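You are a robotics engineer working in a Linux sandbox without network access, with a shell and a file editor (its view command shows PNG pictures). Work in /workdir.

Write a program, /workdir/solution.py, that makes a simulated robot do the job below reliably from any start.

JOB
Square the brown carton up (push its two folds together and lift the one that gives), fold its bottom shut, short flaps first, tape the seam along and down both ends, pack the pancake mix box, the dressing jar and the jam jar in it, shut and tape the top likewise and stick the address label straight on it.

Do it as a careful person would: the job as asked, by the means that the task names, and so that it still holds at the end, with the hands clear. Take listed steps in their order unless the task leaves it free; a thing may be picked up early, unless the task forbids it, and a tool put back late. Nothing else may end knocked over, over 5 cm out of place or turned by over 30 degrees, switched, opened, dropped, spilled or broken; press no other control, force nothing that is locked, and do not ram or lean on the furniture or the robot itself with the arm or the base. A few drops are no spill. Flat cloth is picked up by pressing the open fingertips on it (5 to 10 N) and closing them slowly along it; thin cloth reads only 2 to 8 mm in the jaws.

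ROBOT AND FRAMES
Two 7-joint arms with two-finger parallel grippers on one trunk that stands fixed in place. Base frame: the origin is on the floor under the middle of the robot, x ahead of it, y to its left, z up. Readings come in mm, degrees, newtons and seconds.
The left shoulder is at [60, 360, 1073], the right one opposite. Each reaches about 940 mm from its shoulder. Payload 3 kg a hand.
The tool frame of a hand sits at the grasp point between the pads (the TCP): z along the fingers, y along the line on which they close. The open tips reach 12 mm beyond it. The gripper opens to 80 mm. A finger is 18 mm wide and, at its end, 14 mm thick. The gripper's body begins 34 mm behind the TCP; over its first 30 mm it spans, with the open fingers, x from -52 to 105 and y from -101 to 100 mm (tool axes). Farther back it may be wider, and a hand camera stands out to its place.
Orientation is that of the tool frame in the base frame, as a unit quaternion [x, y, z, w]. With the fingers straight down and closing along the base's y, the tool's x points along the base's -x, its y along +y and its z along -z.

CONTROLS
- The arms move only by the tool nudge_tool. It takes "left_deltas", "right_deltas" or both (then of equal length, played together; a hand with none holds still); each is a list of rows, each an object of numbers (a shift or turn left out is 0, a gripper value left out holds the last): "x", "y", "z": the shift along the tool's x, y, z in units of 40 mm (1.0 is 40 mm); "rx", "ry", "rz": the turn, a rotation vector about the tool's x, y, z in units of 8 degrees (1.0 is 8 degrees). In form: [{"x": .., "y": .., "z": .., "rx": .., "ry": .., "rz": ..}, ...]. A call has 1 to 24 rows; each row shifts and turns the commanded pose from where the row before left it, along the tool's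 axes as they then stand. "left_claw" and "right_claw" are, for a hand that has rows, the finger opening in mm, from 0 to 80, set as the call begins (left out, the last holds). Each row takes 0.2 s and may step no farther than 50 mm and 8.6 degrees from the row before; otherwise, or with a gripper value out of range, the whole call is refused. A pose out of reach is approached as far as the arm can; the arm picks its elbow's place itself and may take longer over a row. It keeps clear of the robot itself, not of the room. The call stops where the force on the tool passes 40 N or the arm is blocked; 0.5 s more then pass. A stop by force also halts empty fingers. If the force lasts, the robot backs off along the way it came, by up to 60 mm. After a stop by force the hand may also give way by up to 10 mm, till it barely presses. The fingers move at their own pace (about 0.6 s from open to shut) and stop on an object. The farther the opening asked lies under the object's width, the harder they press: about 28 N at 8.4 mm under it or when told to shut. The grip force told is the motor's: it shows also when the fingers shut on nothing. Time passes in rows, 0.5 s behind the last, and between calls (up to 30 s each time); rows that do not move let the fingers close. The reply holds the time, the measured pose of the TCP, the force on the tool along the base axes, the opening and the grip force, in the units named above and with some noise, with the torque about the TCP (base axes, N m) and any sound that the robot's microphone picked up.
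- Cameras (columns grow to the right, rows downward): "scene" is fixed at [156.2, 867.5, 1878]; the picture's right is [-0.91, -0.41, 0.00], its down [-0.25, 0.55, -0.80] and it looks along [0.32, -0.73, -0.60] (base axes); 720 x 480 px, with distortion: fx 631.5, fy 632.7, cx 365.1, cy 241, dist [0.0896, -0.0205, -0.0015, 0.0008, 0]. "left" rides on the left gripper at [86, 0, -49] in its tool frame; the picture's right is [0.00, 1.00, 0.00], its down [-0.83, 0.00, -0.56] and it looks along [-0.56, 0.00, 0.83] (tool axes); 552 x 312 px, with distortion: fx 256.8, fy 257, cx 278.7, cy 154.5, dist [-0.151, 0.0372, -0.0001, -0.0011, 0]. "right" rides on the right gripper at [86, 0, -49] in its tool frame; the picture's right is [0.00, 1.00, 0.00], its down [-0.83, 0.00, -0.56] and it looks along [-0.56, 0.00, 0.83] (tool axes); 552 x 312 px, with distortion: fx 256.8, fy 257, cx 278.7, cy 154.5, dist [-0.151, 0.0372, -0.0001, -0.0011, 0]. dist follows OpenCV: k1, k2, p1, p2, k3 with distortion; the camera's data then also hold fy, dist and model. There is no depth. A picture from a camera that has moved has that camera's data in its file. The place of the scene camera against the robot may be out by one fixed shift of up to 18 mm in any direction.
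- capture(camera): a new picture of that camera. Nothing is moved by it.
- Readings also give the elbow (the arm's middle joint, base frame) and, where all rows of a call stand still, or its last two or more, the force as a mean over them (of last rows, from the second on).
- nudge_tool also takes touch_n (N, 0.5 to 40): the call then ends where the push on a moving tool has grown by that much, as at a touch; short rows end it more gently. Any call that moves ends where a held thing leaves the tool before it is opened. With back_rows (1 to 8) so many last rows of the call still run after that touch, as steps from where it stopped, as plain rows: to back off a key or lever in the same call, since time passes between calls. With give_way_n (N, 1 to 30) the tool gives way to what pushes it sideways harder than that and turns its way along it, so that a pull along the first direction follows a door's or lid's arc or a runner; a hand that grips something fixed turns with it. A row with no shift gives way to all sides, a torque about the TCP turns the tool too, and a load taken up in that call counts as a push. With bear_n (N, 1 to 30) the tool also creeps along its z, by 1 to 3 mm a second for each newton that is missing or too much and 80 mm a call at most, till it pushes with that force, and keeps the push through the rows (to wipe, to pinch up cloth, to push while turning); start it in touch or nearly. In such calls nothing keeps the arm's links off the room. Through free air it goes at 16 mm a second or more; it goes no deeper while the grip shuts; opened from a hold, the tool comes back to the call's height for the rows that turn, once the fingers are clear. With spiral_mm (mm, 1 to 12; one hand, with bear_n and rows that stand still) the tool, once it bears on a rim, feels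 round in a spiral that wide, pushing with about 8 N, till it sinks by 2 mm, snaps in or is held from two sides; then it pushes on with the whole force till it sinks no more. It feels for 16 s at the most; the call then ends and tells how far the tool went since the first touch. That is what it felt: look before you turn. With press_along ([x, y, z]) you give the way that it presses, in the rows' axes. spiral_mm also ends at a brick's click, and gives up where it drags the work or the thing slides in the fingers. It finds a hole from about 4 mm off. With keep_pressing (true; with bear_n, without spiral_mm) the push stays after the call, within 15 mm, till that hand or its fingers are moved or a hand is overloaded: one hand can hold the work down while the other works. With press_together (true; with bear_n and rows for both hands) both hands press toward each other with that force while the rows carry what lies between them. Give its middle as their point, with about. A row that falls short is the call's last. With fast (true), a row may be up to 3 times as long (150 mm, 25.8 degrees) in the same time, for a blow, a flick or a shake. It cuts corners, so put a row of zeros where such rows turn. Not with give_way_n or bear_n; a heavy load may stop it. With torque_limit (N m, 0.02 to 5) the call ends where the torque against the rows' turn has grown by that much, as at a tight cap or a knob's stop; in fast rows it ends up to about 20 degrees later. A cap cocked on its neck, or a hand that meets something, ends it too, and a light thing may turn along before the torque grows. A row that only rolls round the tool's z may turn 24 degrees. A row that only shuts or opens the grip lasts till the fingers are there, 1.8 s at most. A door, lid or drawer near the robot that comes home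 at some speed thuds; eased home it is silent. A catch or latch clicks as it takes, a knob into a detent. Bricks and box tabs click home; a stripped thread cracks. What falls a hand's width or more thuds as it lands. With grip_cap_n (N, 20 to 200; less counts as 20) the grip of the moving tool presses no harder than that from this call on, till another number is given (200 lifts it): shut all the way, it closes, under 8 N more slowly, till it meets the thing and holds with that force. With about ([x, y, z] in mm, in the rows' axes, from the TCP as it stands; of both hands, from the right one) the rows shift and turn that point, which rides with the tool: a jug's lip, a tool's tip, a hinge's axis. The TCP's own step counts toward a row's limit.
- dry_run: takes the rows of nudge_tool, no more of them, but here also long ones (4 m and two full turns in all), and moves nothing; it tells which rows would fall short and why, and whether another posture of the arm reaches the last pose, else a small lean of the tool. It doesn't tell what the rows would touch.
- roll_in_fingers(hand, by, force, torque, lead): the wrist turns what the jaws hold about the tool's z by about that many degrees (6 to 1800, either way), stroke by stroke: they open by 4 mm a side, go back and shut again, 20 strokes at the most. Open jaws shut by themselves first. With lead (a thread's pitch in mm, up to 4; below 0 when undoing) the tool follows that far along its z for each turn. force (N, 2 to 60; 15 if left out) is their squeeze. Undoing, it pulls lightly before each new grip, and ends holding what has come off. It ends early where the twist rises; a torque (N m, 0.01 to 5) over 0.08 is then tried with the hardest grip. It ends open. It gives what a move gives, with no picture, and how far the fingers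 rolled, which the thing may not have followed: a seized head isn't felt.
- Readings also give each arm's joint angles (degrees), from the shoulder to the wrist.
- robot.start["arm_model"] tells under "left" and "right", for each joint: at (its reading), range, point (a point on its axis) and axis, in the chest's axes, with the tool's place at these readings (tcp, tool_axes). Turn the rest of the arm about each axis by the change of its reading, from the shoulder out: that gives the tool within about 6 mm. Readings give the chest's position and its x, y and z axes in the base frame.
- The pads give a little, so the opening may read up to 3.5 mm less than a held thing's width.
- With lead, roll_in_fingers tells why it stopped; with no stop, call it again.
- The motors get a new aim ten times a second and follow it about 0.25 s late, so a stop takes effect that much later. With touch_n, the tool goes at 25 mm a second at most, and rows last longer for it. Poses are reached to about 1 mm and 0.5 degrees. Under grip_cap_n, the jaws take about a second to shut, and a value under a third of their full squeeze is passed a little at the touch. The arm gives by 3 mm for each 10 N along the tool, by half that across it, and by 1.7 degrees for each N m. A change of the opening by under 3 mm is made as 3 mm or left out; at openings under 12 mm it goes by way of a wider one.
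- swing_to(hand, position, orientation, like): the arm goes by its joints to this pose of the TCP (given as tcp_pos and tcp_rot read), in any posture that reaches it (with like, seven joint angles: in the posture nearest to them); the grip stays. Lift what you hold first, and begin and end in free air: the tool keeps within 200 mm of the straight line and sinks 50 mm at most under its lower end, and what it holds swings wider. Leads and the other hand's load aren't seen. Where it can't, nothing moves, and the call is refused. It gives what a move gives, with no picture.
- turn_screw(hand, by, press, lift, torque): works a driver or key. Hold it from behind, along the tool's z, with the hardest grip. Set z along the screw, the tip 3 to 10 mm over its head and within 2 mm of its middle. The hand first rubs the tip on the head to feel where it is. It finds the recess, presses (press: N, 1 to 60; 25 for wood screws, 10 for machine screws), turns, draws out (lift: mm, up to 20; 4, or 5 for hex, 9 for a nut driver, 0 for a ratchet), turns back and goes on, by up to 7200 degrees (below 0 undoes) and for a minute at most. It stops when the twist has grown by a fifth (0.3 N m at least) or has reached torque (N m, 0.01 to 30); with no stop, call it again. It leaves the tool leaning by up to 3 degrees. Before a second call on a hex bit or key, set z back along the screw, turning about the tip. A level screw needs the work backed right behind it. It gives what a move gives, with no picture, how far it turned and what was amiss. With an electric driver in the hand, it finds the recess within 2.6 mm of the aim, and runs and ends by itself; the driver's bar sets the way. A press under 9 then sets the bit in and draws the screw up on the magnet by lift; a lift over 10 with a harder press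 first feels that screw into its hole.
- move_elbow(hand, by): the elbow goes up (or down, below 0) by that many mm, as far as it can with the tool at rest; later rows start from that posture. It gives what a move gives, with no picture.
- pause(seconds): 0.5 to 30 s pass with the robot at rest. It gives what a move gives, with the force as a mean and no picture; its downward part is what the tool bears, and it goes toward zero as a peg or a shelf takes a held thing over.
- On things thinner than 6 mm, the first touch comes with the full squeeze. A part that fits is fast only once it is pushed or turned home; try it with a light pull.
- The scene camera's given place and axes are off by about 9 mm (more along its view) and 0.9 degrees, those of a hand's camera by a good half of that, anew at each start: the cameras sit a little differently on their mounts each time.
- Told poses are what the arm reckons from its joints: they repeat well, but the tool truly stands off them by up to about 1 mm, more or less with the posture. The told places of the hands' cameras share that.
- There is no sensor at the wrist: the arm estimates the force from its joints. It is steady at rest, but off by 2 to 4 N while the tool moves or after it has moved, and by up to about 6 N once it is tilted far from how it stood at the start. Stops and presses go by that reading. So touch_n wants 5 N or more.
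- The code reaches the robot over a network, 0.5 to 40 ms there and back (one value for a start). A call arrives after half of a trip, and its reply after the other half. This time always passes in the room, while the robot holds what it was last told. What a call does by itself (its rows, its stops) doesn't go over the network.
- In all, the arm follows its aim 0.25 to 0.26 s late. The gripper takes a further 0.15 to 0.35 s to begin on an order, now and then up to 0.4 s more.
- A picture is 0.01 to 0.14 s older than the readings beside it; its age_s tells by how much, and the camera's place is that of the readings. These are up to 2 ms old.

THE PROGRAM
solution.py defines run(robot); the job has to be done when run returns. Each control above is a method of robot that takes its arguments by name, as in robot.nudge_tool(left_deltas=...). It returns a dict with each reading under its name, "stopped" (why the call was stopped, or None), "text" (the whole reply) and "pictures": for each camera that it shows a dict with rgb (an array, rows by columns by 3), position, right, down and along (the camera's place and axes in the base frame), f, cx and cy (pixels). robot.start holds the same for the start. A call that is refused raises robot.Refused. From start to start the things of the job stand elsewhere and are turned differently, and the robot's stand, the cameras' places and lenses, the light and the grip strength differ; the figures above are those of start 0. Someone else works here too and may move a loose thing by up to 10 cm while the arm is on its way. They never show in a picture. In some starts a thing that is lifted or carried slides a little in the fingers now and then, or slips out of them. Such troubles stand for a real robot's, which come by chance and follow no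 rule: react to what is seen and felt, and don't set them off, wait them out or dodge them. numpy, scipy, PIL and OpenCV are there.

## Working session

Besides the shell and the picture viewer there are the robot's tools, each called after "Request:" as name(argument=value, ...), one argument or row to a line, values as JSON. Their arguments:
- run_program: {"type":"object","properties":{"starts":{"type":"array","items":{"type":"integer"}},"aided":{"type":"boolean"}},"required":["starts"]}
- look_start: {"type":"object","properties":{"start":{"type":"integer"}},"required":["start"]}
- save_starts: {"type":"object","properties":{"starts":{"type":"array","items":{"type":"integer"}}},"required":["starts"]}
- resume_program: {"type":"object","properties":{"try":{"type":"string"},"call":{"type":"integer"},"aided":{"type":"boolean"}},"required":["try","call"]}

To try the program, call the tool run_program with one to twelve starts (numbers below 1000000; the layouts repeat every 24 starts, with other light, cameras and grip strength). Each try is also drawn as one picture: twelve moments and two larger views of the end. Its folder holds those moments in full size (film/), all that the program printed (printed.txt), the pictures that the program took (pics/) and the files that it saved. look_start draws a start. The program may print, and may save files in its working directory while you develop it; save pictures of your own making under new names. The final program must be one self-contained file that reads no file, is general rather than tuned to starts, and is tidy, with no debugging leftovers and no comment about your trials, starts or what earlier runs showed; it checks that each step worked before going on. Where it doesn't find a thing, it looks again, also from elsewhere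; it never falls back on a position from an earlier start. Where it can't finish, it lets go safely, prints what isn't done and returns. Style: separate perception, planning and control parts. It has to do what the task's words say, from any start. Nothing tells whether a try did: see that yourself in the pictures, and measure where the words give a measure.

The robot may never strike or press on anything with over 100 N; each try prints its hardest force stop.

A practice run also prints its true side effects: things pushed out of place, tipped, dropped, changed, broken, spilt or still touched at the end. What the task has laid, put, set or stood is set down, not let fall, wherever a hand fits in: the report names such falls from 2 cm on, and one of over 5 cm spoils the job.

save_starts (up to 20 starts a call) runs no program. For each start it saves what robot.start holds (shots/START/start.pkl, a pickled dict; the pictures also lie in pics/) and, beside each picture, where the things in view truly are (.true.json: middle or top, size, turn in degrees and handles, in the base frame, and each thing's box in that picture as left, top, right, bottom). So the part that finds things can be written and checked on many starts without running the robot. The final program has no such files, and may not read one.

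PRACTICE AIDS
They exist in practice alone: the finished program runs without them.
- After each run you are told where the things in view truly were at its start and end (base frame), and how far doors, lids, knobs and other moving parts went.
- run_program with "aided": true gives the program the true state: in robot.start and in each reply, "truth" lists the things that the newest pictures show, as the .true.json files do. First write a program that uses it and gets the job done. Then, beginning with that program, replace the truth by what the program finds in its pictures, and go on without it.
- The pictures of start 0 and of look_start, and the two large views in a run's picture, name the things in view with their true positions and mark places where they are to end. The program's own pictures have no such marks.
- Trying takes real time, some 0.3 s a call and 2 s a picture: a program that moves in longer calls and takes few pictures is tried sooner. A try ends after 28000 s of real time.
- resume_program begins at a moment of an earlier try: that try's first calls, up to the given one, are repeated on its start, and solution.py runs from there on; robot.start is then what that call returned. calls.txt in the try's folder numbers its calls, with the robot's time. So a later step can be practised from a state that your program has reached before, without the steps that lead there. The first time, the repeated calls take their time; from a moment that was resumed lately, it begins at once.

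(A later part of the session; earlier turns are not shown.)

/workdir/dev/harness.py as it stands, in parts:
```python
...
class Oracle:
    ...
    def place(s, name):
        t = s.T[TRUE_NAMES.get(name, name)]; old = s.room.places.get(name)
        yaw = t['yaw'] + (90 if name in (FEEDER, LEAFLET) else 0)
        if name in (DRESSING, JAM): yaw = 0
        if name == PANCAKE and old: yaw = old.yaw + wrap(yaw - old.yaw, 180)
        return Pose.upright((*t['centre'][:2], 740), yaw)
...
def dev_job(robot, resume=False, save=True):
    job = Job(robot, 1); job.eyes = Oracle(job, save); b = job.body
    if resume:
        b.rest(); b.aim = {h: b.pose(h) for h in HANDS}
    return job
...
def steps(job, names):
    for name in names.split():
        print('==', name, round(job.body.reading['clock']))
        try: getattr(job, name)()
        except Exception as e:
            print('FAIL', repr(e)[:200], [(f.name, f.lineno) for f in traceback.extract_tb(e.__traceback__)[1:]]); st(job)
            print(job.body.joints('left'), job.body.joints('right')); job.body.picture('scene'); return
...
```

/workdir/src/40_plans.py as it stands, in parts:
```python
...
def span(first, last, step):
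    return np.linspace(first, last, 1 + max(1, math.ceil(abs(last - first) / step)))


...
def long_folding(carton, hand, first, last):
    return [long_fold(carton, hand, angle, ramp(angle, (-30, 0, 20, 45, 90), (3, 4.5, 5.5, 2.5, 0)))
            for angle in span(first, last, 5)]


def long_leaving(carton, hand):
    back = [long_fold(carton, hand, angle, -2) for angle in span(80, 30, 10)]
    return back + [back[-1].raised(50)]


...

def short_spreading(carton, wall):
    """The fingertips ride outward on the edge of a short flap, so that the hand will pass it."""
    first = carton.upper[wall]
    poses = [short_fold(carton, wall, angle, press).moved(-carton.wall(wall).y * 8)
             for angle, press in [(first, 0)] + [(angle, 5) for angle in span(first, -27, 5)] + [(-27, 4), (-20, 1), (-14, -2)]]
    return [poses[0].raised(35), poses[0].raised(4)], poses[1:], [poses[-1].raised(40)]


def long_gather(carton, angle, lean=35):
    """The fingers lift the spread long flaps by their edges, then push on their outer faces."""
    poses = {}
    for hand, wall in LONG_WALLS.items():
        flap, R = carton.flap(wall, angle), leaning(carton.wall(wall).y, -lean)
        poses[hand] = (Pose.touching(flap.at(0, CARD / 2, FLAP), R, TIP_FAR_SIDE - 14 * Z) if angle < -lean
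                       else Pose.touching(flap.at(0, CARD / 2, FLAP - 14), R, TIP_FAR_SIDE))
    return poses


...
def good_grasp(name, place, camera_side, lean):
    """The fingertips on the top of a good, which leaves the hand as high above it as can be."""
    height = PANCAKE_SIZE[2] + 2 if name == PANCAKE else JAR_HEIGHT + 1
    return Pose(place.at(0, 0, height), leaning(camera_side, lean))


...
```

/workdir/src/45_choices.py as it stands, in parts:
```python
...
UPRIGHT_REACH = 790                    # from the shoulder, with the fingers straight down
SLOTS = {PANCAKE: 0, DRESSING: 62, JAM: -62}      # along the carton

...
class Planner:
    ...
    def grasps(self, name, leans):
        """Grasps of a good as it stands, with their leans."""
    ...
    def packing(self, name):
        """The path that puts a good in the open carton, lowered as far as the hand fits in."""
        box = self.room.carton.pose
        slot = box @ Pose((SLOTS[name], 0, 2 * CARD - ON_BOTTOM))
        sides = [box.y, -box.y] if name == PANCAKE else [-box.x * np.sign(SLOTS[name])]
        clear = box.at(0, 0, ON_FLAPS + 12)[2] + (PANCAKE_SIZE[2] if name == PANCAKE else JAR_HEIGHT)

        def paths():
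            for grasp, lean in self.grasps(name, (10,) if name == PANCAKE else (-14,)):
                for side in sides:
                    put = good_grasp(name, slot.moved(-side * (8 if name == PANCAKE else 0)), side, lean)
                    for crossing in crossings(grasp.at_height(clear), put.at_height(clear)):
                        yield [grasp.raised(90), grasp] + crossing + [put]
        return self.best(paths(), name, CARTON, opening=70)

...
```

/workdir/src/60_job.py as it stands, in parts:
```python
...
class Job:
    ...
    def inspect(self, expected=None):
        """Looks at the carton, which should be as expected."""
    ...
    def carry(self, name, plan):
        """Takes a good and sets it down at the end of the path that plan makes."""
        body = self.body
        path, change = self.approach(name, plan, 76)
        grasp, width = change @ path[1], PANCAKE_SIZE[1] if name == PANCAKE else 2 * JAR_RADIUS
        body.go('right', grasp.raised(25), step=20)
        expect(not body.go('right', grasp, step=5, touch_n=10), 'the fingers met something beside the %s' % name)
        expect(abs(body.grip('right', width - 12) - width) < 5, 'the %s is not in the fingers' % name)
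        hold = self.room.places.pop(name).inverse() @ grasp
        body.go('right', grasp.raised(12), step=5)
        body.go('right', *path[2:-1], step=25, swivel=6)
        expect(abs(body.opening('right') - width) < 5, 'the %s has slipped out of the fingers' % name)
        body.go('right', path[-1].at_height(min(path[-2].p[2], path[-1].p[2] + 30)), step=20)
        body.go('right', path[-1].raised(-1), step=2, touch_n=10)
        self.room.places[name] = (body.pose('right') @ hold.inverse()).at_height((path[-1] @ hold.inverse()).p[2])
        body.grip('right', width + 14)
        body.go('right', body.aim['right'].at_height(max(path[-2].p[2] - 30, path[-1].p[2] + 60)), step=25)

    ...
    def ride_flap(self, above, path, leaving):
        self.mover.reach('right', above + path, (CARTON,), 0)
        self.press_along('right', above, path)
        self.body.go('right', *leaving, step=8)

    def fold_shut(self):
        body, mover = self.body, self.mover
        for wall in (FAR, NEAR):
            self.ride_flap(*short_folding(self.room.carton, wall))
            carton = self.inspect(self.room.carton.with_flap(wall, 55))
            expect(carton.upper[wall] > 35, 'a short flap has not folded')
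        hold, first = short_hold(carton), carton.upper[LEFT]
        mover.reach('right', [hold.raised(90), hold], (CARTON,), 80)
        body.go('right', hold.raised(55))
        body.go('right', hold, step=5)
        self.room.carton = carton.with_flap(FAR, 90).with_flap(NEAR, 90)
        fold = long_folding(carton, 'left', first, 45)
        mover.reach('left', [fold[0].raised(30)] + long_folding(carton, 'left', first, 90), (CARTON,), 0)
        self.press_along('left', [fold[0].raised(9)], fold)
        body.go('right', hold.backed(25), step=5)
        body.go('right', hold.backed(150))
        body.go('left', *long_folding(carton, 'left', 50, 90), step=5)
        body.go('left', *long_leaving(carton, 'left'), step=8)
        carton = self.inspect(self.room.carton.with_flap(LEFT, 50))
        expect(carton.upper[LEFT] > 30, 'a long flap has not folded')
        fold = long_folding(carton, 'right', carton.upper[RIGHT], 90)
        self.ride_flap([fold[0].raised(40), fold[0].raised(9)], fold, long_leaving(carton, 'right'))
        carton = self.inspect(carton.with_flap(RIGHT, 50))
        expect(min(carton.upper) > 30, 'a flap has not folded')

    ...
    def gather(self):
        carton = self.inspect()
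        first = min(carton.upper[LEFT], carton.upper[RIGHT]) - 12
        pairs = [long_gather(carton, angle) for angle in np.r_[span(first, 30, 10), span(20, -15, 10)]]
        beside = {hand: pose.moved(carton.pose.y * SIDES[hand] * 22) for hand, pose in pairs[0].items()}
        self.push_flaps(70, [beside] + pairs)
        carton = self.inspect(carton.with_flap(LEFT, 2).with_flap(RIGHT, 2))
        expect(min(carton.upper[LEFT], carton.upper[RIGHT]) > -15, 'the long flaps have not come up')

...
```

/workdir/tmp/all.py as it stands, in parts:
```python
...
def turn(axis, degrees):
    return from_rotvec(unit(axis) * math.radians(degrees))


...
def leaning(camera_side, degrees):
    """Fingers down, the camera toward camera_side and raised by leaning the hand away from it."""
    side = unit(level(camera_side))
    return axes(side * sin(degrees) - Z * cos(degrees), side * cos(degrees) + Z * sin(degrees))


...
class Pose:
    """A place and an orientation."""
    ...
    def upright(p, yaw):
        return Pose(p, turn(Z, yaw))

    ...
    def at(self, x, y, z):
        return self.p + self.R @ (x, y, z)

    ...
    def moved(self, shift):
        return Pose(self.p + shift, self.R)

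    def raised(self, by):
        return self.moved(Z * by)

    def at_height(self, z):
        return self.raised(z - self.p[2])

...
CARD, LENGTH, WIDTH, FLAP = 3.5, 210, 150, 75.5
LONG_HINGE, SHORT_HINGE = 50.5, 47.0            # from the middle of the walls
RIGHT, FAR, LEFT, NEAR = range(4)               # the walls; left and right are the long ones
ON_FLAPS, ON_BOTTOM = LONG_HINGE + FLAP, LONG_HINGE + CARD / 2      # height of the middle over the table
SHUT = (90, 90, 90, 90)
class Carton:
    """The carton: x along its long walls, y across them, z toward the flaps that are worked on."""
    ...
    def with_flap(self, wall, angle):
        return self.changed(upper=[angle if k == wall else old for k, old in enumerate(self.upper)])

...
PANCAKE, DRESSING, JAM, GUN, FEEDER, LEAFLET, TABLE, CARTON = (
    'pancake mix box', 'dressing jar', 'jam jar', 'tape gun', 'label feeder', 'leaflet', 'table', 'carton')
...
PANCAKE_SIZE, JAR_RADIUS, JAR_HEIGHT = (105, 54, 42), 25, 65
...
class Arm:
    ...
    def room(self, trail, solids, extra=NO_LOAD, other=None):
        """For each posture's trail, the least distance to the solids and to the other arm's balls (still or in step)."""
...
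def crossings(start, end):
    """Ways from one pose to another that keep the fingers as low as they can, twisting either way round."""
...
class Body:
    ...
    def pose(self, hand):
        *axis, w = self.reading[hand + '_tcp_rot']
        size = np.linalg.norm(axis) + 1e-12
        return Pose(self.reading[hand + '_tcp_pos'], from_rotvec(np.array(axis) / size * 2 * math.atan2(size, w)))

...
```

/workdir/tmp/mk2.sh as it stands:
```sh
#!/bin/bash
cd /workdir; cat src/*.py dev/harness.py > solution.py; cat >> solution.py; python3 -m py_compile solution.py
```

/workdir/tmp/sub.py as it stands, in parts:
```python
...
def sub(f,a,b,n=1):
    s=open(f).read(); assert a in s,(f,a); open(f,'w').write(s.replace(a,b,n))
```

```bash
cd /workdir
cat tmp/sub.py; python3 - <<'E'
exec(open('/workdir/tmp/sub.py').read())
import re
f='/workdir/src/40_plans.py'
s=open(f).read()
a=s.index('def short_spreading'); b=s.index('def long_gather')
s=s[:a]+s[b:]
open(f,'w').write(s)
sub(f,'''    """The fingertips on the top of a good, which leaves the hand as high above it as can be."""
    height = PANCAKE_SIZE[2] + 2 if name == PANCAKE else JAR_HEIGHT + 1
    return Pose(place.at(0, 0, height), leaning(camera_side, lean))''','''    """The fingertips near the top of a good, which leaves the hand high above it."""
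    height, aside = (PANCAKE_SIZE[2] - 5, 0) if name == PANCAKE else (JAR_HEIGHT - 1, 3)
    return Pose(place.at(0, 0, height) + camera_side * aside, leaning(camera_side, lean))''')
f='/workdir/src/45_choices.py'
sub(f,"DRESSING: 62, JAM: -62","DRESSING: 60, JAM: -60")
sub(f,'''            for grasp, lean in self.grasps(name, (10,) if name == PANCAKE else (-14,)):
                for side in sides:
                    put = good_grasp(name, slot.moved(-side * (8 if name == PANCAKE else 0)), side, lean)
                    for crossing in crossings(grasp.at_height(clear), put.at_height(clear)):
                        yield [grasp.raised(90), grasp] + crossing + [put]''','''            for grasp, lean in self.grasps(name, (15,) if name == PANCAKE else (-14,)):
                for side, askew in itertools.product(sides, (35, -35) if name == PANCAKE else (0,)):
                    put, entry = (good_grasp(name, slot, turn(Z, by) @ side, lean) for by in (0, askew))
                    lowering = [entry.at_height(rim + 25), put.at_height(rim + 5), put]
                    for crossing in crossings(grasp.at_height(clear), entry.at_height(clear)):
                        yield [grasp.raised(90), grasp] + crossing + lowering''')
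sub(f,'''        """The path that puts a good in the open carton, lowered as far as the hand fits in."""''','''        """The path that puts a good in the open carton.

        The pancake box goes in the middle, where the hand's body just fits lengthwise; it passes the flaps askew."""''')
sub(f,'''        clear = box.at(0, 0, ON_FLAPS + 12)[2] + (PANCAKE_SIZE[2] if name == PANCAKE else JAR_HEIGHT)
''','''        rim = box.at(0, 0, LONG_HINGE)[2]
        clear = rim + FLAP + 12 + (PANCAKE_SIZE[2] if name == PANCAKE else JAR_HEIGHT)
''')
f='/workdir/src/60_job.py'
sub(f,'''        for wall in (FAR, NEAR):
            self.ride_flap(*short_spreading(self.room.carton, wall))
            self.inspect(self.room.carton.with_flap(wall, -13))
''','')
sub(f,"max(path[-2].p[2] - 30, path[-1].p[2] + 60)","max(pose.p[2] for pose in path)")
E
grep -n "path\[-1\].at_height(min" src/60_job.py
```

```text
import os; os.chdir('/workdir')
def sub(f,a,b,n=1):
    s=open(f).read(); assert a in s,(f,a); open(f,'w').write(s.replace(a,b,n))
93:        body.go('right', path[-1].at_height(min(path[-2].p[2], path[-1].p[2] + 30)), step=20)
```

```bash
cd /workdir && tmp/mk2.sh <<'E'
def run(robot):
    job = dev_job(robot, True); b = job.body; P = job.room.places
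    P.update({TABLE: Pose((793.5, -323.5, 740)), LEAFLET: Pose((971, -120, 740)), FEEDER: Pose((713, -615, 740)), GUN: Pose.upright((920, -597, 740), 97), DRESSING: Pose((779, -50, 740)), JAM: Pose((723, 80, 740)), PANCAKE: Pose.upright((574, 10, 740), 94)})
    job.room.carton = c = Carton(Pose.upright((670.5, -252, 740 + ON_BOTTOM), -8.6), (-67, 0, -67, 0), lower=SHUT)
    steps(job, 'pack gather fold_shut tape label')
E
tail -1 runs/056*/calls.txt
```

```text
514 677.9 s capture
```

Request:
resume_program(
  try="056_start11",
  call=514,
  aided=true,
)

```text
start 11: the program ran to its end; ended at 832 s after 91 calls; force stops 2, the hardest at 44 N; side effects: food carton left top is still touched; picture: runs/057_start11/film.png
truly, at the start (base frame, mm): brown carton middle [707.0, -255.0, 742.0], turned -90.0 degrees; pancake mix box middle [578.0, 11.0, 761.0], turned 94.0 degrees; brown carton inside top [662.0, -255.0, 818.0], turned -90.0 degrees; dressing jar middle [779.0, -50.0, 772.0], turned 37.0 degrees; jam jar middle [723.0, 80.0, 772.0], turned -146.0 degrees; address label middle [687.0, -615.0, 815.0], turned -90.0 degrees; brown carton back bottom flap middle [618.0, -405.0, 751.0], turned to 0.0 degrees (shut 90.0, open 0.0); brown carton right bottom flap middle [622.0, -435.0, 744.0], turned to -0.0 degrees (shut 90.0, open 0.0); brown carton front bottom flap middle [618.0, -255.0, 742.0], turned to 0.0 degrees (shut 90.0, open 0.0); brown carton left bottom flap middle [622.0, -225.0, 748.0], turned to 0.0 degrees (shut 90.0, open 0.0); brown carton back wall middle [707.0, -405.0, 751.0], turned to 178.0 degrees (shut 90.0, open 0.0); brown carton right wall middle [707.0, -435.0, 744.0], turned to 2.0 degrees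 (shut 90.0, open 0.0); brown carton left wall middle [707.0, -225.0, 748.0], turned to 2.0 degrees (shut 90.0, open 0.0)
truly, at the end (base frame, mm): brown carton middle [617.0, -324.0, 792.0], turned 172.0 degrees; pancake mix box middle [627.0, -248.0, 764.0], turned -98.0 degrees; brown carton inside top [628.0, -248.0, 748.0], turned 172.0 degrees; dressing jar middle [684.0, -257.0, 780.0], turned 96.0 degrees; jam jar middle [568.0, -239.0, 780.0], turned -38.0 degrees; address label middle [687.0, -615.0, 815.0], turned -90.0 degrees; brown carton left top flap middle [732.0, -263.0, 877.0], turned to 1.4 degrees (shut 90.0, open 0.0); brown carton back top flap middle [638.0, -173.0, 881.0], turned to 1.9 degrees (shut 90.0, open 0.0); brown carton left wall middle [733.0, -263.0, 792.0], turned to 89.8 degrees (shut 90.0, open 0.0); brown carton front top flap middle [617.0, -322.0, 881.0], turned to 3.7 degrees (shut 90.0, open 0.0); brown carton back wall middle [638.0, -172.0, 792.0], turned to 90.2 degrees (shut 90.0, open 0.0); brown carton left bottom flap middle [696.0, -258.0, 745.0], turned to 89.7 degrees (shut 90.0, open 0.0); brown carton back bottom flap middle [633.0, -210.0, 742.0], turned to 90.0 degrees (shut 90.0, open 0.0); brown carton front bottom flap middle [622.0, -286.0, 742.0], turned to 90.0 degrees (shut 90.0, open 0.0); brown carton right top flap middle [521.0, -233.0, 877.0], turned to -1.3 degrees (shut 90.0, open 0.0); brown carton right bottom flap middle [560.0, -238.0, 745.0], turned to 89.7 degrees (shut 90.0, open 0.0)
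truly, parts that move: brown carton back bottom flap turns from 90 (shut) to 0 (open) degrees: 0 at the start, 0 to 90 on the way, 90 at the end; brown carton right bottom flap turns from 90 (shut) to 0 (open) degrees: -0 at the start, -0 to 89.7 on the way, 89.7 at the end; brown carton front bottom flap turns from 90 (shut) to 0 (open) degrees: 0 at the start, 0 to 90 on the way, 90 at the end; brown carton left bottom flap turns from 90 (shut) to 0 (open) degrees: 0 at the start, 0 to 89.7 on the way, 89.7 at the end; brown carton back wall turns from 90 (shut) to 0 (open) degrees: 178 at the start, 90.2 to 178 on the way, 90.2 at the end; brown carton right wall turns from 90 (shut) to 0 (open) degrees: 2 at the start, 2 to 89.8 on the way, 89.8 at the end; brown carton left wall turns from 90 (shut) to 0 (open) degrees: 2 at the start, 2 to 89.8 on the way, 89.8 at the end; brown carton back top flap turns from 90 (shut) to 0 (open) degrees: -67.5 at the start, -74.4 to 1.9 on the way, 1.9 at the end
== pack 677
  t682 carton [ 670.5 -252.   792.2] yaw -8.6 [-67.3  -0.8 -67.5  -1.3] 90
  see pancake mix box [577.  14.] 94 
  see pancake mix box [577.  14.] 94 
  t719 carton [ 670.5 -252.   792.2] yaw -8.6 [-67.3  -0.8 -67.5  -1.3] 90
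  see dressing jar [779. -50.] 0 
  see dressing jar [779. -50.] 0 
  t749 carton [ 670.5 -252.   792.2] yaw -8.6 [-67.7  -0.8 -67.9  -1.3] 90
  see jam jar [723.  80.] 0 
  see jam jar [723.  80.] 0 
== gather 778
  t786 carton [ 670.5 -252.   792.2] yaw -8.6 [-67.7  -0.8 -67.9  -1.3] 90
  t816 carton [ 670.5 -252.   792.2] yaw -8.6 [ 3.7 -0.8  1.9 -1.3] 90
== fold_shut 816
FAIL Trouble('stopped in row 21 (right hand): the force on the tool passed its limit at 41 N (the readings are from after the stop); the commanded pose is now the measured one') [('fold_shut', 1311), ('ride_flap', 1305), ('press_along', 1301), ('go', 1053), ('move', 1049)]
 t832 L [ 400.2  230.7 1099.5] F[-1.1 -0.4 -1.7] w50.6 R [ 741.9 -247.2  929.5] F[-1.4  0.6  8.5] w0.0
[[ 34.5 -34.9 -12.1 147.   -7.3  67.6  27.4]] [[-25.4  36.2  34.7 100.3  11.4  42.3  93.1]]
```

```bash
cd /workdir
python3 - <<'E'
exec(open('/workdir/tmp/sub.py').read())
f='/workdir/src/60_job.py'
sub(f,"np.r_[span(first, 30, 10), span(20, -15, 10)]","np.r_[span(first, 18, 10), span(8, -22, 10)]")
sub(f,'''carton.with_flap(LEFT, 2).with_flap(RIGHT, 2))''','''carton.with_flap(LEFT, -6).with_flap(RIGHT, -6))''')
E
awk '$2>784 && $2<790' runs/057*/calls.txt; tmp/mk2.sh <<'E'
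def run(robot):
    job = dev_job(robot, True); b = job.body; P = job.room.places
    P.update({TABLE: Pose((793.5, -323.5, 740)), LEAFLET: Pose((971, -120, 740)), FEEDER: Pose((713, -615, 740)), GUN: Pose.upright((920, -597, 740), 97)})
    job.room.carton = c = Carton(Pose.upright((670.5, -252, 740 + ON_BOTTOM), -8.6), (-67, 0, -67, 0), lower=SHUT)
    steps(job, 'gather fold_shut tape label')
E
```

```text
582 784.6 s nudge_tool
583 785.6 s nudge_tool
584 785.6 s capture
585 786.9 s nudge_tool
586 787.0 s dry_run
```

Request:
resume_program(
  try="057_start11",
  call=584,
  aided=true,
)

```text
start 11: the program ran to its end; ended at 915 s after 62 calls; force stops 0; side effects: none; picture: runs/058_start11/film.png
truly, at the start (base frame, mm): brown carton middle [707.0, -255.0, 742.0], turned -90.0 degrees; pancake mix box middle [578.0, 11.0, 761.0], turned 94.0 degrees; brown carton inside top [662.0, -255.0, 818.0], turned -90.0 degrees; dressing jar middle [779.0, -50.0, 772.0], turned 37.0 degrees; jam jar middle [723.0, 80.0, 772.0], turned -146.0 degrees; address label middle [687.0, -615.0, 815.0], turned -90.0 degrees; brown carton back bottom flap middle [618.0, -405.0, 751.0], turned to 0.0 degrees (shut 90.0, open 0.0); brown carton right bottom flap middle [622.0, -435.0, 744.0], turned to -0.0 degrees (shut 90.0, open 0.0); brown carton front bottom flap middle [618.0, -255.0, 742.0], turned to 0.0 degrees (shut 90.0, open 0.0); brown carton left bottom flap middle [622.0, -225.0, 748.0], turned to 0.0 degrees (shut 90.0, open 0.0); brown carton back wall middle [707.0, -405.0, 751.0], turned to 178.0 degrees (shut 90.0, open 0.0); brown carton right wall middle [707.0, -435.0, 744.0], turned to 2.0 degrees (shut 90.0, open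 0.0); brown carton left wall middle [707.0, -225.0, 748.0], turned to 2.0 degrees (shut 90.0, open 0.0)
truly, at the end (base frame, mm): brown carton middle [660.0, -330.0, 792.0], turned 172.0 degrees; pancake mix box middle [670.0, -254.0, 764.0], turned -98.0 degrees; brown carton inside top [670.0, -254.0, 748.0], turned 172.0 degrees; dressing jar middle [727.0, -266.0, 780.0], turned 94.0 degrees; jam jar middle [609.0, -245.0, 780.0], turned -38.0 degrees; address label middle [687.0, -615.0, 815.0], turned -90.0 degrees; brown carton front top flap middle [659.0, -336.0, 881.0], turned to -9.8 degrees (shut 90.0, open 0.0); brown carton back top flap middle [679.0, -189.0, 880.0], turned to 17.0 degrees (shut 90.0, open 0.0); brown carton right top flap middle [602.0, -244.0, 845.0], turned to 80.9 degrees (shut 90.0, open 0.0); brown carton left top flap middle [739.0, -263.0, 846.0], turned to 80.1 degrees (shut 90.0, open 0.0); brown carton right wall middle [564.0, -239.0, 792.0], turned to 89.8 degrees (shut 90.0, open 0.0); brown carton back wall middle [680.0, -178.0, 792.0], turned to 90.2 degrees (shut 90.0, open 0.0); brown carton left wall middle [776.0, -268.0, 792.0], turned to 89.8 degrees (shut 90.0, open 0.0); brown carton front bottom flap middle [665.0, -292.0, 742.0], turned to 90.0 degrees (shut 90.0, open 0.0); brown carton back bottom flap middle [675.0, -215.0, 742.0], turned to 90.0 degrees (shut 90.0, open 0.0); brown carton left bottom flap middle [738.0, -263.0, 745.0], turned to 89.7 degrees (shut 90.0, open 0.0)
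truly, parts that move: brown carton back bottom flap turns from 90 (shut) to 0 (open) degrees: 0 at the start, 0 to 90 on the way, 90 at the end; brown carton right bottom flap turns from 90 (shut) to 0 (open) degrees: -0 at the start, -0 to 89.7 on the way, 89.7 at the end; brown carton front bottom flap turns from 90 (shut) to 0 (open) degrees: 0 at the start, 0 to 90 on the way, 90 at the end; brown carton left bottom flap turns from 90 (shut) to 0 (open) degrees: 0 at the start, 0 to 89.7 on the way, 89.7 at the end; brown carton back wall turns from 90 (shut) to 0 (open) degrees: 178 at the start, 90.2 to 178 on the way, 90.2 at the end; brown carton right wall turns from 90 (shut) to 0 (open) degrees: 2 at the start, 2 to 89.8 on the way, 89.8 at the end; brown carton left wall turns from 90 (shut) to 0 (open) degrees: 2 at the start, 2 to 89.8 on the way, 89.8 at the end; brown carton back top flap turns from 90 (shut) to 0 (open) degrees: -67.5 at the start, -73.7 to 90.3 on the way, 17 at the end
== gather 788
  t790 carton [ 670.5 -252.   792.2] yaw -8.6 [-67.7  -0.8 -67.9  -1.3] 90
  t817 carton [ 670.5 -252.   792.2] yaw -8.6 [ -9.7  -0.8 -10.4  -1.3] 90
== fold_shut 817
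  t846 carton [ 670.5 -252.   792.2] yaw -8.6 [ -9.7  55.2 -10.5  -1.2] 90
  t875 carton [ 670.5 -252.   792.2] yaw -8.6 [ -9.7  55.2 -10.5  54.2] 90
  t914 carton [ 670.  -253.8  792.2] yaw -8.0 [-9.8 80.1 17.  80.9] 90
FAIL Trouble('a long flap has not folded') [('fold_shut', 1327), ('expect', 1135)]
 t914 L [ 399.6  230.3 1099.6] F[-1.4 -0.3 -1.2] w0.0 R [ 630.5 -258.2 1131.7] F[-0.7 -0.6  0.7] w79.7
[[ 47.2 -37.4 -22.9 146.9 -14.7  68.9  34.2]] [[-30.5  18.2  47.7  89.9 -11.5  91.8   8.4]]
```

```bash
cd /workdir && tail -1 runs/058*/calls.txt; grep -h "top" runs/052*/printed.txt | head; cat runs/052*/printed.txt | cut -c1-250 | tail -22; tail -25 runs/052*/solution.py | cut -c1-260
```

```text
646 914.6 s capture
  t620 carton [ 670.  -250.5  792.2] yaw -9.8 [-67.9 -27.1 -68.5 -28. ] 90
  see jam jar [723.  80.] 0 
  see jam jar [723.  80.] 0 
  t654 carton [ 670.  -250.5  792.2] yaw -9.8 [-67.9 -27.1 -68.5 -28. ] 90
at -40 t676 L [ 694.1 -119.9  893.3] F[ 1.   2.6 -4.5] w50.2 R [ 648.1 -383.   892. ] F[-2.1 -0.6  0. ] w49.9
      [657.0, -326.0, 792.0] 170.0 90 btf=-40 ftf=-41 ltf=-27 rtf=-28
at 0 t679 L [ 687.2 -159.2  910.1] F[ 1.7  4.4 -2.3] w50.2 R [ 654.9 -343.2  908.4] F[-2.1 -1.3  0.8] w50.1
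      [657.0, -326.0, 792.0] 170.0 90 btf=0 ftf=-1 ltf=-27 rtf=-28
rest t682 L [697.5 -98.5 860.4] F[ 0.1  0.4 -1.4] w50.2 R [ 644.2 -403.6  859.3] F[ 1.1 -0.1  1.7] w49.9
      [657.0, -326.0, 792.0] 170.0 90 btf=-25 ftf=-26 ltf=-27 rtf=-28
at 20 t687 L [ 683.5 -179.5  907. ] F[ 0.6  4.5 -1.1] w50.2 R [ 658.3 -322.2  905.6] F[ 0.7 -1.6  1.4] w50.1
      [657.0, -326.0, 792.0] 170.0 90 btf=20 ftf=20 ltf=-27 rtf=-28
rest t691 L [ 695.6 -110.4  883.2] F[ 1.9  1.  -1.5] w50.2 R [ 646.7 -391.8  882.3] F[0.2 0.8 2.5] w49.9
      [657.0, -326.0, 792.0] 170.0 90 btf=-5 ftf=-5 ltf=-27 rtf=-28
at 40 t695 L [ 680.7 -198.6  897.4] F[ 1.1  2.7 -0.3] w50.2 R [ 661.8 -304.5  895.6] F[-2.  -2.5  2.8] w49.9
      [657.0, -326.0, 792.0] 170.0 90 btf=40 ftf=40 ltf=-27 rtf=-28
rest t699 L [ 691.9 -129.3  900.8] F[ 1.6  0.  -2.3] w50.2 R [ 649.5 -373.2  899.7] F[0.6 1.1 1.2] w49.9
      [657.0, -326.0, 792.0] 170.0 90 btf=8 ftf=8 ltf=-27 rtf=-28
at 60 t703 L [ 678.1 -211.8  882.2] F[1.2 5.7 2.3] w50.4 R [ 664.  -290.9  880.6] F[-0.3 -3.2  5.7] w50.1
      [657.0, -326.0, 792.0] 170.0 90 btf=60 ftf=61 ltf=-27 rtf=-28
rest t707 L [ 689.  -148.5  908.4] F[ 0.8 -0.6 -1.8] w50.2 R [ 653.2 -354.1  907.5] F[-0.6  0.8  0.6] w49.9
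      [657.0, -326.0, 792.0] 170.0 90 btf=8 ftf=8 ltf=-27 rtf=-28
    job = Job(robot, 1); job.eyes = Oracle(job, save); b = job.body
    if resume:
        b.rest(); b.aim = {h: b.pose(h) for h in HANDS}
    return job
def st(job, tag=''):
    b = job.body; print(tag, 't%.0f' % b.reading['clock'], *[f"{h[0].upper()} {b.pose(h).p} F{b.force(h)} w{b.opening(h)}" for h in HANDS])
def flaps(job, tag, cam='scene', only='top'):
    e = job.eyes; job.body.picture(cam); st(job, tag); t = e.T['brown carton']
    print('     ', t['centre'], t['yaw'], t['tilt'], ' '.join(''.join(w[0] for w in n.split()[2:]) + '=%.0f' % t['now'] for n, t in sorted(e.T.items()) if 'now' in t and n in e.seen and only in n))
def run(robot):
    job = dev_job(robot, True); b = job.body; P = job.room.places
    P.update({TABLE: Pose((793.5, -323.5, 740)), LEAFLET: Pose((971, -120, 740)), FEEDER: Pose((713, -615, 740)), GUN: Pose.upright((920, -597, 740), 97), DRESSING: Pose((779, -50, 740)), JAM: Pose((723, 80, 740))})
    job.room.carton = Carton(Pose.upright((670.3, -250.4, 740 + ON_BOTTOM), -10), (-68, -28, -68, -28), SHUT)
    job.packed = [PANCAKE]
    job.pack(); carton = job.inspect()
    paths = by_hand([long_gather(carton, a) for a in range(-80, 50, 20)])
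    for h in ('right', 'left'):
        out = carton.wall(LONG_WALLS[h]).y
        job.mover.reach(h, [paths[h][0].moved(out * 25 + Z * 90)] + paths[h], (CARTON,), 50)
        b.go(h, paths[h][0].moved(out * 20), step=15); b.go(h, paths[h][0], step=5)
    prev = -80
    for top in (-40, 0, 20, 40, 60):
        b.move(by_hand([long_gather(carton, a) for a in span(prev, top, 10)]), step=6); flaps(job, 'at %d' % top)
        if top < 0: prev = top; continue
        prev = top - 70; b.move(by_hand([long_gather(carton, a) for a in span(top, prev, 10)]), step=10); flaps(job, 'rest')
```

```bash
cd /workdir && for r in 032 033 034 035; do echo $r; grep -v '^ *$' runs/${r}*/printed.txt | cut -c1-210 | tail -9; done
```

```text
032
      [648.0, -327.0, 866.0] 1.0 90  bbf=44 btf=-1 bw=91 ftf=3 lbf=85 lw=89 rbf=87 rw=89
holder off t186 L [ 565.5 -214.2  983.4] F[-0.4  0.9  1.7] w0.0 R [ 649.4 -299.  1062.7] F[0.3 0.8 1.7] w80.0
      [648.0, -327.0, 866.0] 1.0 90  bbf=44 btf=-1 bw=91 ftf=3 lbf=85 lw=89 rbf=87 rw=89
fold 60 t188 L [ 565.7 -226.5  969.4] F[-1.   0.6  4.9] w0.0 R [ 649.2 -299.  1062.9] F[0.4 0.7 2. ] w80.0
      [648.0, -328.0, 866.0] 1.0 90  bbf=58 btf=-1 bw=91 ftf=4 lbf=87 lw=89 rbf=88 rw=89
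fold 75 t190 L [ 565.3 -234.7  951.9] F[ 1.  -0.4  3.3] w0.0 R [ 649.3 -299.  1062.9] F[0.4 0.7 2.1] w80.0
      [648.0, -328.0, 867.0] 1.0 90  bbf=76 btf=-1 bw=91 ftf=4 lbf=89 lw=89 rbf=89 rw=89
fold 90 t191 L [ 565.2 -238.   936.4] F[-2.2  0.1 10.8] w0.0 R [ 649.1 -298.9 1063. ] F[0.4 0.8 2. ] w80.0
      [648.0, -330.0, 866.0] 1.0 90  bbf=90 btf=-1 bw=91 ftf=4 lbf=90 lw=89 rbf=90 rw=89
033
drag t237 L [ 520.8   -3.1 1095.1] F[-0.7 -1.6 -2.2] w0.0 R [ 803.2 -432.4  809.5] F[ 2.7 -2.8  9.6] w44.6
gun [821.0, -476.0, 769.0] 95.0 0
at t246 L [ 521.    -3.  1095.1] F[-0.7 -2.  -3. ] w0.0 R [ 841.5 -518.1  770.7] F[ 0.1 -0.6 -0.1] w50.4
grip t248 L [ 521.1   -3.2 1095. ] F[-0.7 -2.1 -3.1] w0.0 R [ 841.4 -518.   770.4] F[ 0.  -0.9  0.4] w21.9
  miss right [  4.   14.7 -70.3] [-15.4, 63.7, 2.3, 25.7, -2.1, 90.4, -109.0]
lift t252 L [ 521.1   -3.3 1095. ] F[-0.7 -1.3 -2.2] w0.0 R [ 825.6 -561.7 1018.7] F[ 0.1 -0.2 -3.2] w21.9
      [620.0, -272.0, 866.0] 3.0 90  ang89.9 bbf44.6 btf1.5 fbf44.5 lbf86.4 rbf86.4
gun [805.0, -520.0, 1015.0] 95.0 4
[-15.4, 63.7, 2.3, 25.7, -2.1, 90.4, -109.0]
034
wall 120 t292 L [ 584.1 -198.4  934. ] F[-0.6 -0.6 10.2] w36.0 R [ 800.4 -209.9 1108.5] F[ 0.2  0.6 -0.6] w21.9
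      [623.0, -285.0, 866.0] 5.0 90  bbf=90 bw=90 fbf=90 ftf=3 lbf=90 lw=90 rbf=90 rw=90
  miss right [-12.5 -14.1  65.8] [-50.5, 98.4, 102.2, 87.9, -36.9, 48.1, -208.7]
wall 117 t295 L [ 584.1 -198.4  934. ] F[-0.7 -0.6 10.2] w36.0 R [ 798.6 -207.5 1107.8] F[ 0.   0.1 -0.8] w21.9
      [623.0, -285.0, 866.0] 5.0 90  bbf=90 bw=90 fbf=90 ftf=3 lbf=90 lw=90 rbf=90 rw=90
  miss right [-11.2 -12.1  65.3] [-50.4, 98.1, 102.1, 87.9, -37.1, 48.5, -208.9]
wall 114 t298 L [ 584.1 -198.4  934. ] F[-0.7 -0.6 10.2] w36.0 R [ 797.  -205.7 1107.3] F[ 0.4  0.9 -1. ] w21.9
      [623.0, -285.0, 866.0] 5.0 90  bbf=90 bw=90 fbf=90 ftf=3 lbf=90 lw=90 rbf=90 rw=90
['address label', 'brown carton', 'brown carton back bottom flap', 'brown carton back top flap', 'brown carton back wall', 'brown carton front bottom flap', 'brown carton front top flap', 'brown carton inside',
035
  miss right [ -41.6 -151.7  -28.4] [-63.2, 98.8, 103.0, 90.4, -59.2, 72.9, -208.8]
wall 120 t310 L [ 584.1 -198.5  933.8] F[-0.2 -0.5 10.5] w36.0 R [ 757.6 -346.4 1019.8] F[ 1.5 -0.2  0.5] w21.9
      [623.0, -285.0, 866.0] 5.0 90  bbf=90 bw=90 fbf=90 ftf=3 lbf=90 lw=90 rbf=90
  miss right [-25.8 -37.7   0. ] [-57.0, 99.1, 99.2, 94.4, -49.7, 53.3, -208.8]
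wall 117 t328 L [ 584.1 -197.6  933.6] F[-1.2  1.6 10.8] w36.2 R [ 770.5 -232.5 1048.3] F[ 0.6 -3.8  0.6] w21.9
      [623.0, -284.0, 866.0] 5.0 90  bbf=90 btf=1 bw=90 fbf=90 ftf=2 lbf=90 lw=90 rbf=90
  miss right [-26.6 -11.1  14.8] [-56.1, 99.1, 98.7, 96.9, -47.8, 47.6, -208.3]
wall 114 t334 L [ 584.2 -198.5  933.5] F[-1.4 -1.1  9.9] w36.2 R [ 766.6 -206.4 1063. ] F[ 0.4  0.  -1.1] w21.9
      [623.0, -285.0, 866.0] 5.0 90  bbf=90 bw=90 fbf=90 ftf=3 lbf=90 lw=90 rbf=90
```

```bash
cd /workdir && grep -v '^ *$' runs/033*/printed.txt | cut -c1-160 | head -12; tmp/mk2.sh <<'E'
def run(robot):
    job = dev_job(robot, True); b = job.body; P = job.room.places
    P.update({TABLE: Pose((793.5, -323.5, 740)), LEAFLET: Pose((971, -120, 740)), FEEDER: Pose((713, -615, 740)), GUN: Pose.upright((920, -597, 740), 97)})
    job.room.carton = carton = Carton(Pose.upright((670, -253.8, 740 + ON_BOTTOM), -8), (-10, 80, 17, 80), lower=SHUT)
    fold = long_folding(carton, 'right', carton.upper[RIGHT], 90)
    job.ride_flap([fold[0].raised(40), fold[0].raised(9)], fold, long_leaving(carton, 'right'))
    carton = job.inspect(carton.with_flap(RIGHT, 50))
    if min(carton.upper) > 30: steps(job, 'tape label')
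E
```

```text
  box [ 646.7 -253.3  918. ] 1.0
left off t198 L [ 521.    -3.3 1095. ] F[-0.8 -0.6 -2. ] w0.0 R [ 649.4 -298.7 1063.2] F[0.1 0.5 1.6] w80.0
      [647.0, -333.0, 866.0] 2.0 90  bbf=45 bw=91 ftf=1 lbf=85 lw=89 rbf=88 rw=89
  box [ 644.3 -256.3  918. ] 2.0
press t205 L [ 520.8   -3.  1095.2] F[-0.7 -1.7 -2. ] w0.0 R [ 655.9 -341.5 1003.8] F[-1.4 -0.9 15. ] w0.0
      [647.0, -333.0, 866.0] 2.0 90  bbf=45 bw=91 ftf=1 lbf=85 lw=89 rbf=88 rw=89
fold 30 t208 L [ 520.9   -3.1 1095.1] F[-0.7 -1.6 -2.1] w0.0 R [ 655.2 -303.   994.5] F[-0.8 -1.1 11.3] w0.0
      [647.0, -330.0, 866.0] 2.0 90  bbf=45 btf=3 bw=91 fbf=29 ftf=-1 lbf=86 lw=89 rbf=87 rw=89
fold 60 t211 L [ 521.    -3.2 1095.1] F[-0.6 -1.6 -1.9] w0.0 R [ 653.9 -274.5  967.9] F[-1.5 -0.8  6.6] w0.0
      [647.0, -330.0, 866.0] 1.0 90  bbf=45 btf=2 bw=90 fbf=59 ftf=-1 lbf=88 lw=90 rbf=88 rw=90
fold 90 t214 L [ 520.8   -3.1 1095.2] F[-0.9 -1.1 -1.7] w0.0 R [ 654.1 -262.6  934.7] F[-1.7 -2.2 12.3] w0.0
      [647.0, -328.0, 866.0] 1.0 90  bbf=45 btf=4 bw=90 fbf=90 ftf=-1 lbf=90 lw=90 rbf=90 rw=90
```

Request:
resume_program(
  try="058_start11",
  call=646,
  aided=true,
)

```text
start 11: the program crashed; ended at 928 s after 7 calls; force stops 0; side effects: food carton front top is still touched; picture: runs/059_start11/film.png
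truly, at the start (base frame, mm): brown carton middle [707.0, -255.0, 742.0], turned -90.0 degrees; pancake mix box middle [578.0, 11.0, 761.0], turned 94.0 degrees; brown carton inside top [662.0, -255.0, 818.0], turned -90.0 degrees; dressing jar middle [779.0, -50.0, 772.0], turned 37.0 degrees; jam jar middle [723.0, 80.0, 772.0], turned -146.0 degrees; address label middle [687.0, -615.0, 815.0], turned -90.0 degrees; brown carton back bottom flap middle [618.0, -405.0, 751.0], turned to 0.0 degrees (shut 90.0, open 0.0); brown carton right bottom flap middle [622.0, -435.0, 744.0], turned to -0.0 degrees (shut 90.0, open 0.0); brown carton front bottom flap middle [618.0, -255.0, 742.0], turned to 0.0 degrees (shut 90.0, open 0.0); brown carton left bottom flap middle [622.0, -225.0, 748.0], turned to 0.0 degrees (shut 90.0, open 0.0); brown carton back wall middle [707.0, -405.0, 751.0], turned to 178.0 degrees (shut 90.0, open 0.0); brown carton right wall middle [707.0, -435.0, 744.0], turned to 2.0 degrees (shut 90.0, open 0.0); brown carton left wall middle [707.0, -225.0, 748.0], turned to 2.0 degrees (shut 90.0, open 0.0)
truly, at the end (base frame, mm): brown carton middle [667.0, -302.0, 792.0], turned 173.0 degrees; pancake mix box middle [676.0, -226.0, 764.0], turned -97.0 degrees; dressing jar middle [733.0, -237.0, 780.0], turned 94.0 degrees; jam jar middle [615.0, -218.0, 780.0], turned -37.0 degrees; address label middle [687.0, -615.0, 815.0], turned -90.0 degrees; brown carton front top flap middle [669.0, -289.0, 879.0], turned to 20.8 degrees (shut 90.0, open 0.0); brown carton left top flap middle [745.0, -234.0, 845.0], turned to 81.5 degrees (shut 90.0, open 0.0); brown carton right top flap middle [608.0, -217.0, 845.0], turned to 81.5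 degrees (shut 90.0, open 0.0); brown carton back top flap middle [684.0, -160.0, 880.0], turned to 16.4 degrees (shut 90.0, open 0.0); brown carton left wall middle [782.0, -238.0, 792.0], turned to 89.9 degrees (shut 90.0, open 0.0); brown carton right wall middle [570.0, -213.0, 792.0], turned to 89.9 degrees (shut 90.0, open 0.0); brown carton back wall middle [685.0, -149.0, 792.0], turned to 90.1 degrees (shut 90.0, open 0.0); leaflet middle [971.0, -120.0, 885.0], turned -90.0 degrees; label feeder middle [713.0, -615.0, 777.0], turned -90.0 degrees; red tape gun middle [917.0, -597.0, 769.0], turned 96.0 degrees
truly, parts that move: brown carton back bottom flap turns from 90 (shut) to 0 (open) degrees: 0 at the start, 0 to 90 on the way, 90 at the end; brown carton right bottom flap turns from 90 (shut) to 0 (open) degrees: -0 at the start, -0 to 89.7 on the way, 89.7 at the end; brown carton front bottom flap turns from 90 (shut) to 0 (open) degrees: 0 at the start, 0 to 90 on the way, 90 at the end; brown carton left bottom flap turns from 90 (shut) to 0 (open) degrees: 0 at the start, 0 to 89.7 on the way, 89.7 at the end; brown carton back wall turns from 90 (shut) to 0 (open) degrees: 178 at the start, 90.1 to 178 on the way, 90.1 at the end; brown carton right wall turns from 90 (shut) to 0 (open) degrees: 2 at the start, 2 to 89.9 on the way, 89.9 at the end; brown carton left wall turns from 90 (shut) to 0 (open) degrees: 2 at the start, 2 to 89.9 on the way, 89.9 at the end; brown carton right top flap turns from 90 (shut) to 0 (open) degrees: -1.3 at the start, -1.3 to 107.4 on the way, 81.5 at the end
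Traceback (most recent call last):
  File "solution.py", line 1585, in run
    job.ride_flap([fold[0].raised(40), fold[0].raised(9)], fold, long_leaving(carton, 'right'))
    ~~~~~~~~~~~~~^^^^^^^^^^^^^^^^^^^^^^^^^^^^^^^^^^^^^^^^^^^^^^^^^^^^^^^^^^^^^^^^^^^^^^^^^^^^^^
  File "solution.py", line 1305, in ride_flap
    self.press_along('right', above, path)
    ~~~~~~~~~~~~~~~~^^^^^^^^^^^^^^^^^^^^^^
  File "solution.py", line 1301, in press_along
    self.body.go(hand, *path[1:], step=step)
    ~~~~~~~~~~~~^^^^^^^^^^^^^^^^^^^^^^^^^^^^
  File "solution.py", line 1053, in go
    return self.move({hand: path}, claws=None if claw is None else {hand: claw}, **options)
           ~~~~~~~~~^^^^^^^^^^^^^^^^^^^^^^^^^^^^^^^^^^^^^^^^^^^^^^^^^^^^^^^^^^^^^^^^^^^^^^^
  File "solution.py", line 1049, in move
    raise Trouble(reply['stopped'] or 'the %s hand fell short' % short[0])
<run_path>.Trouble: the right hand fell short
```

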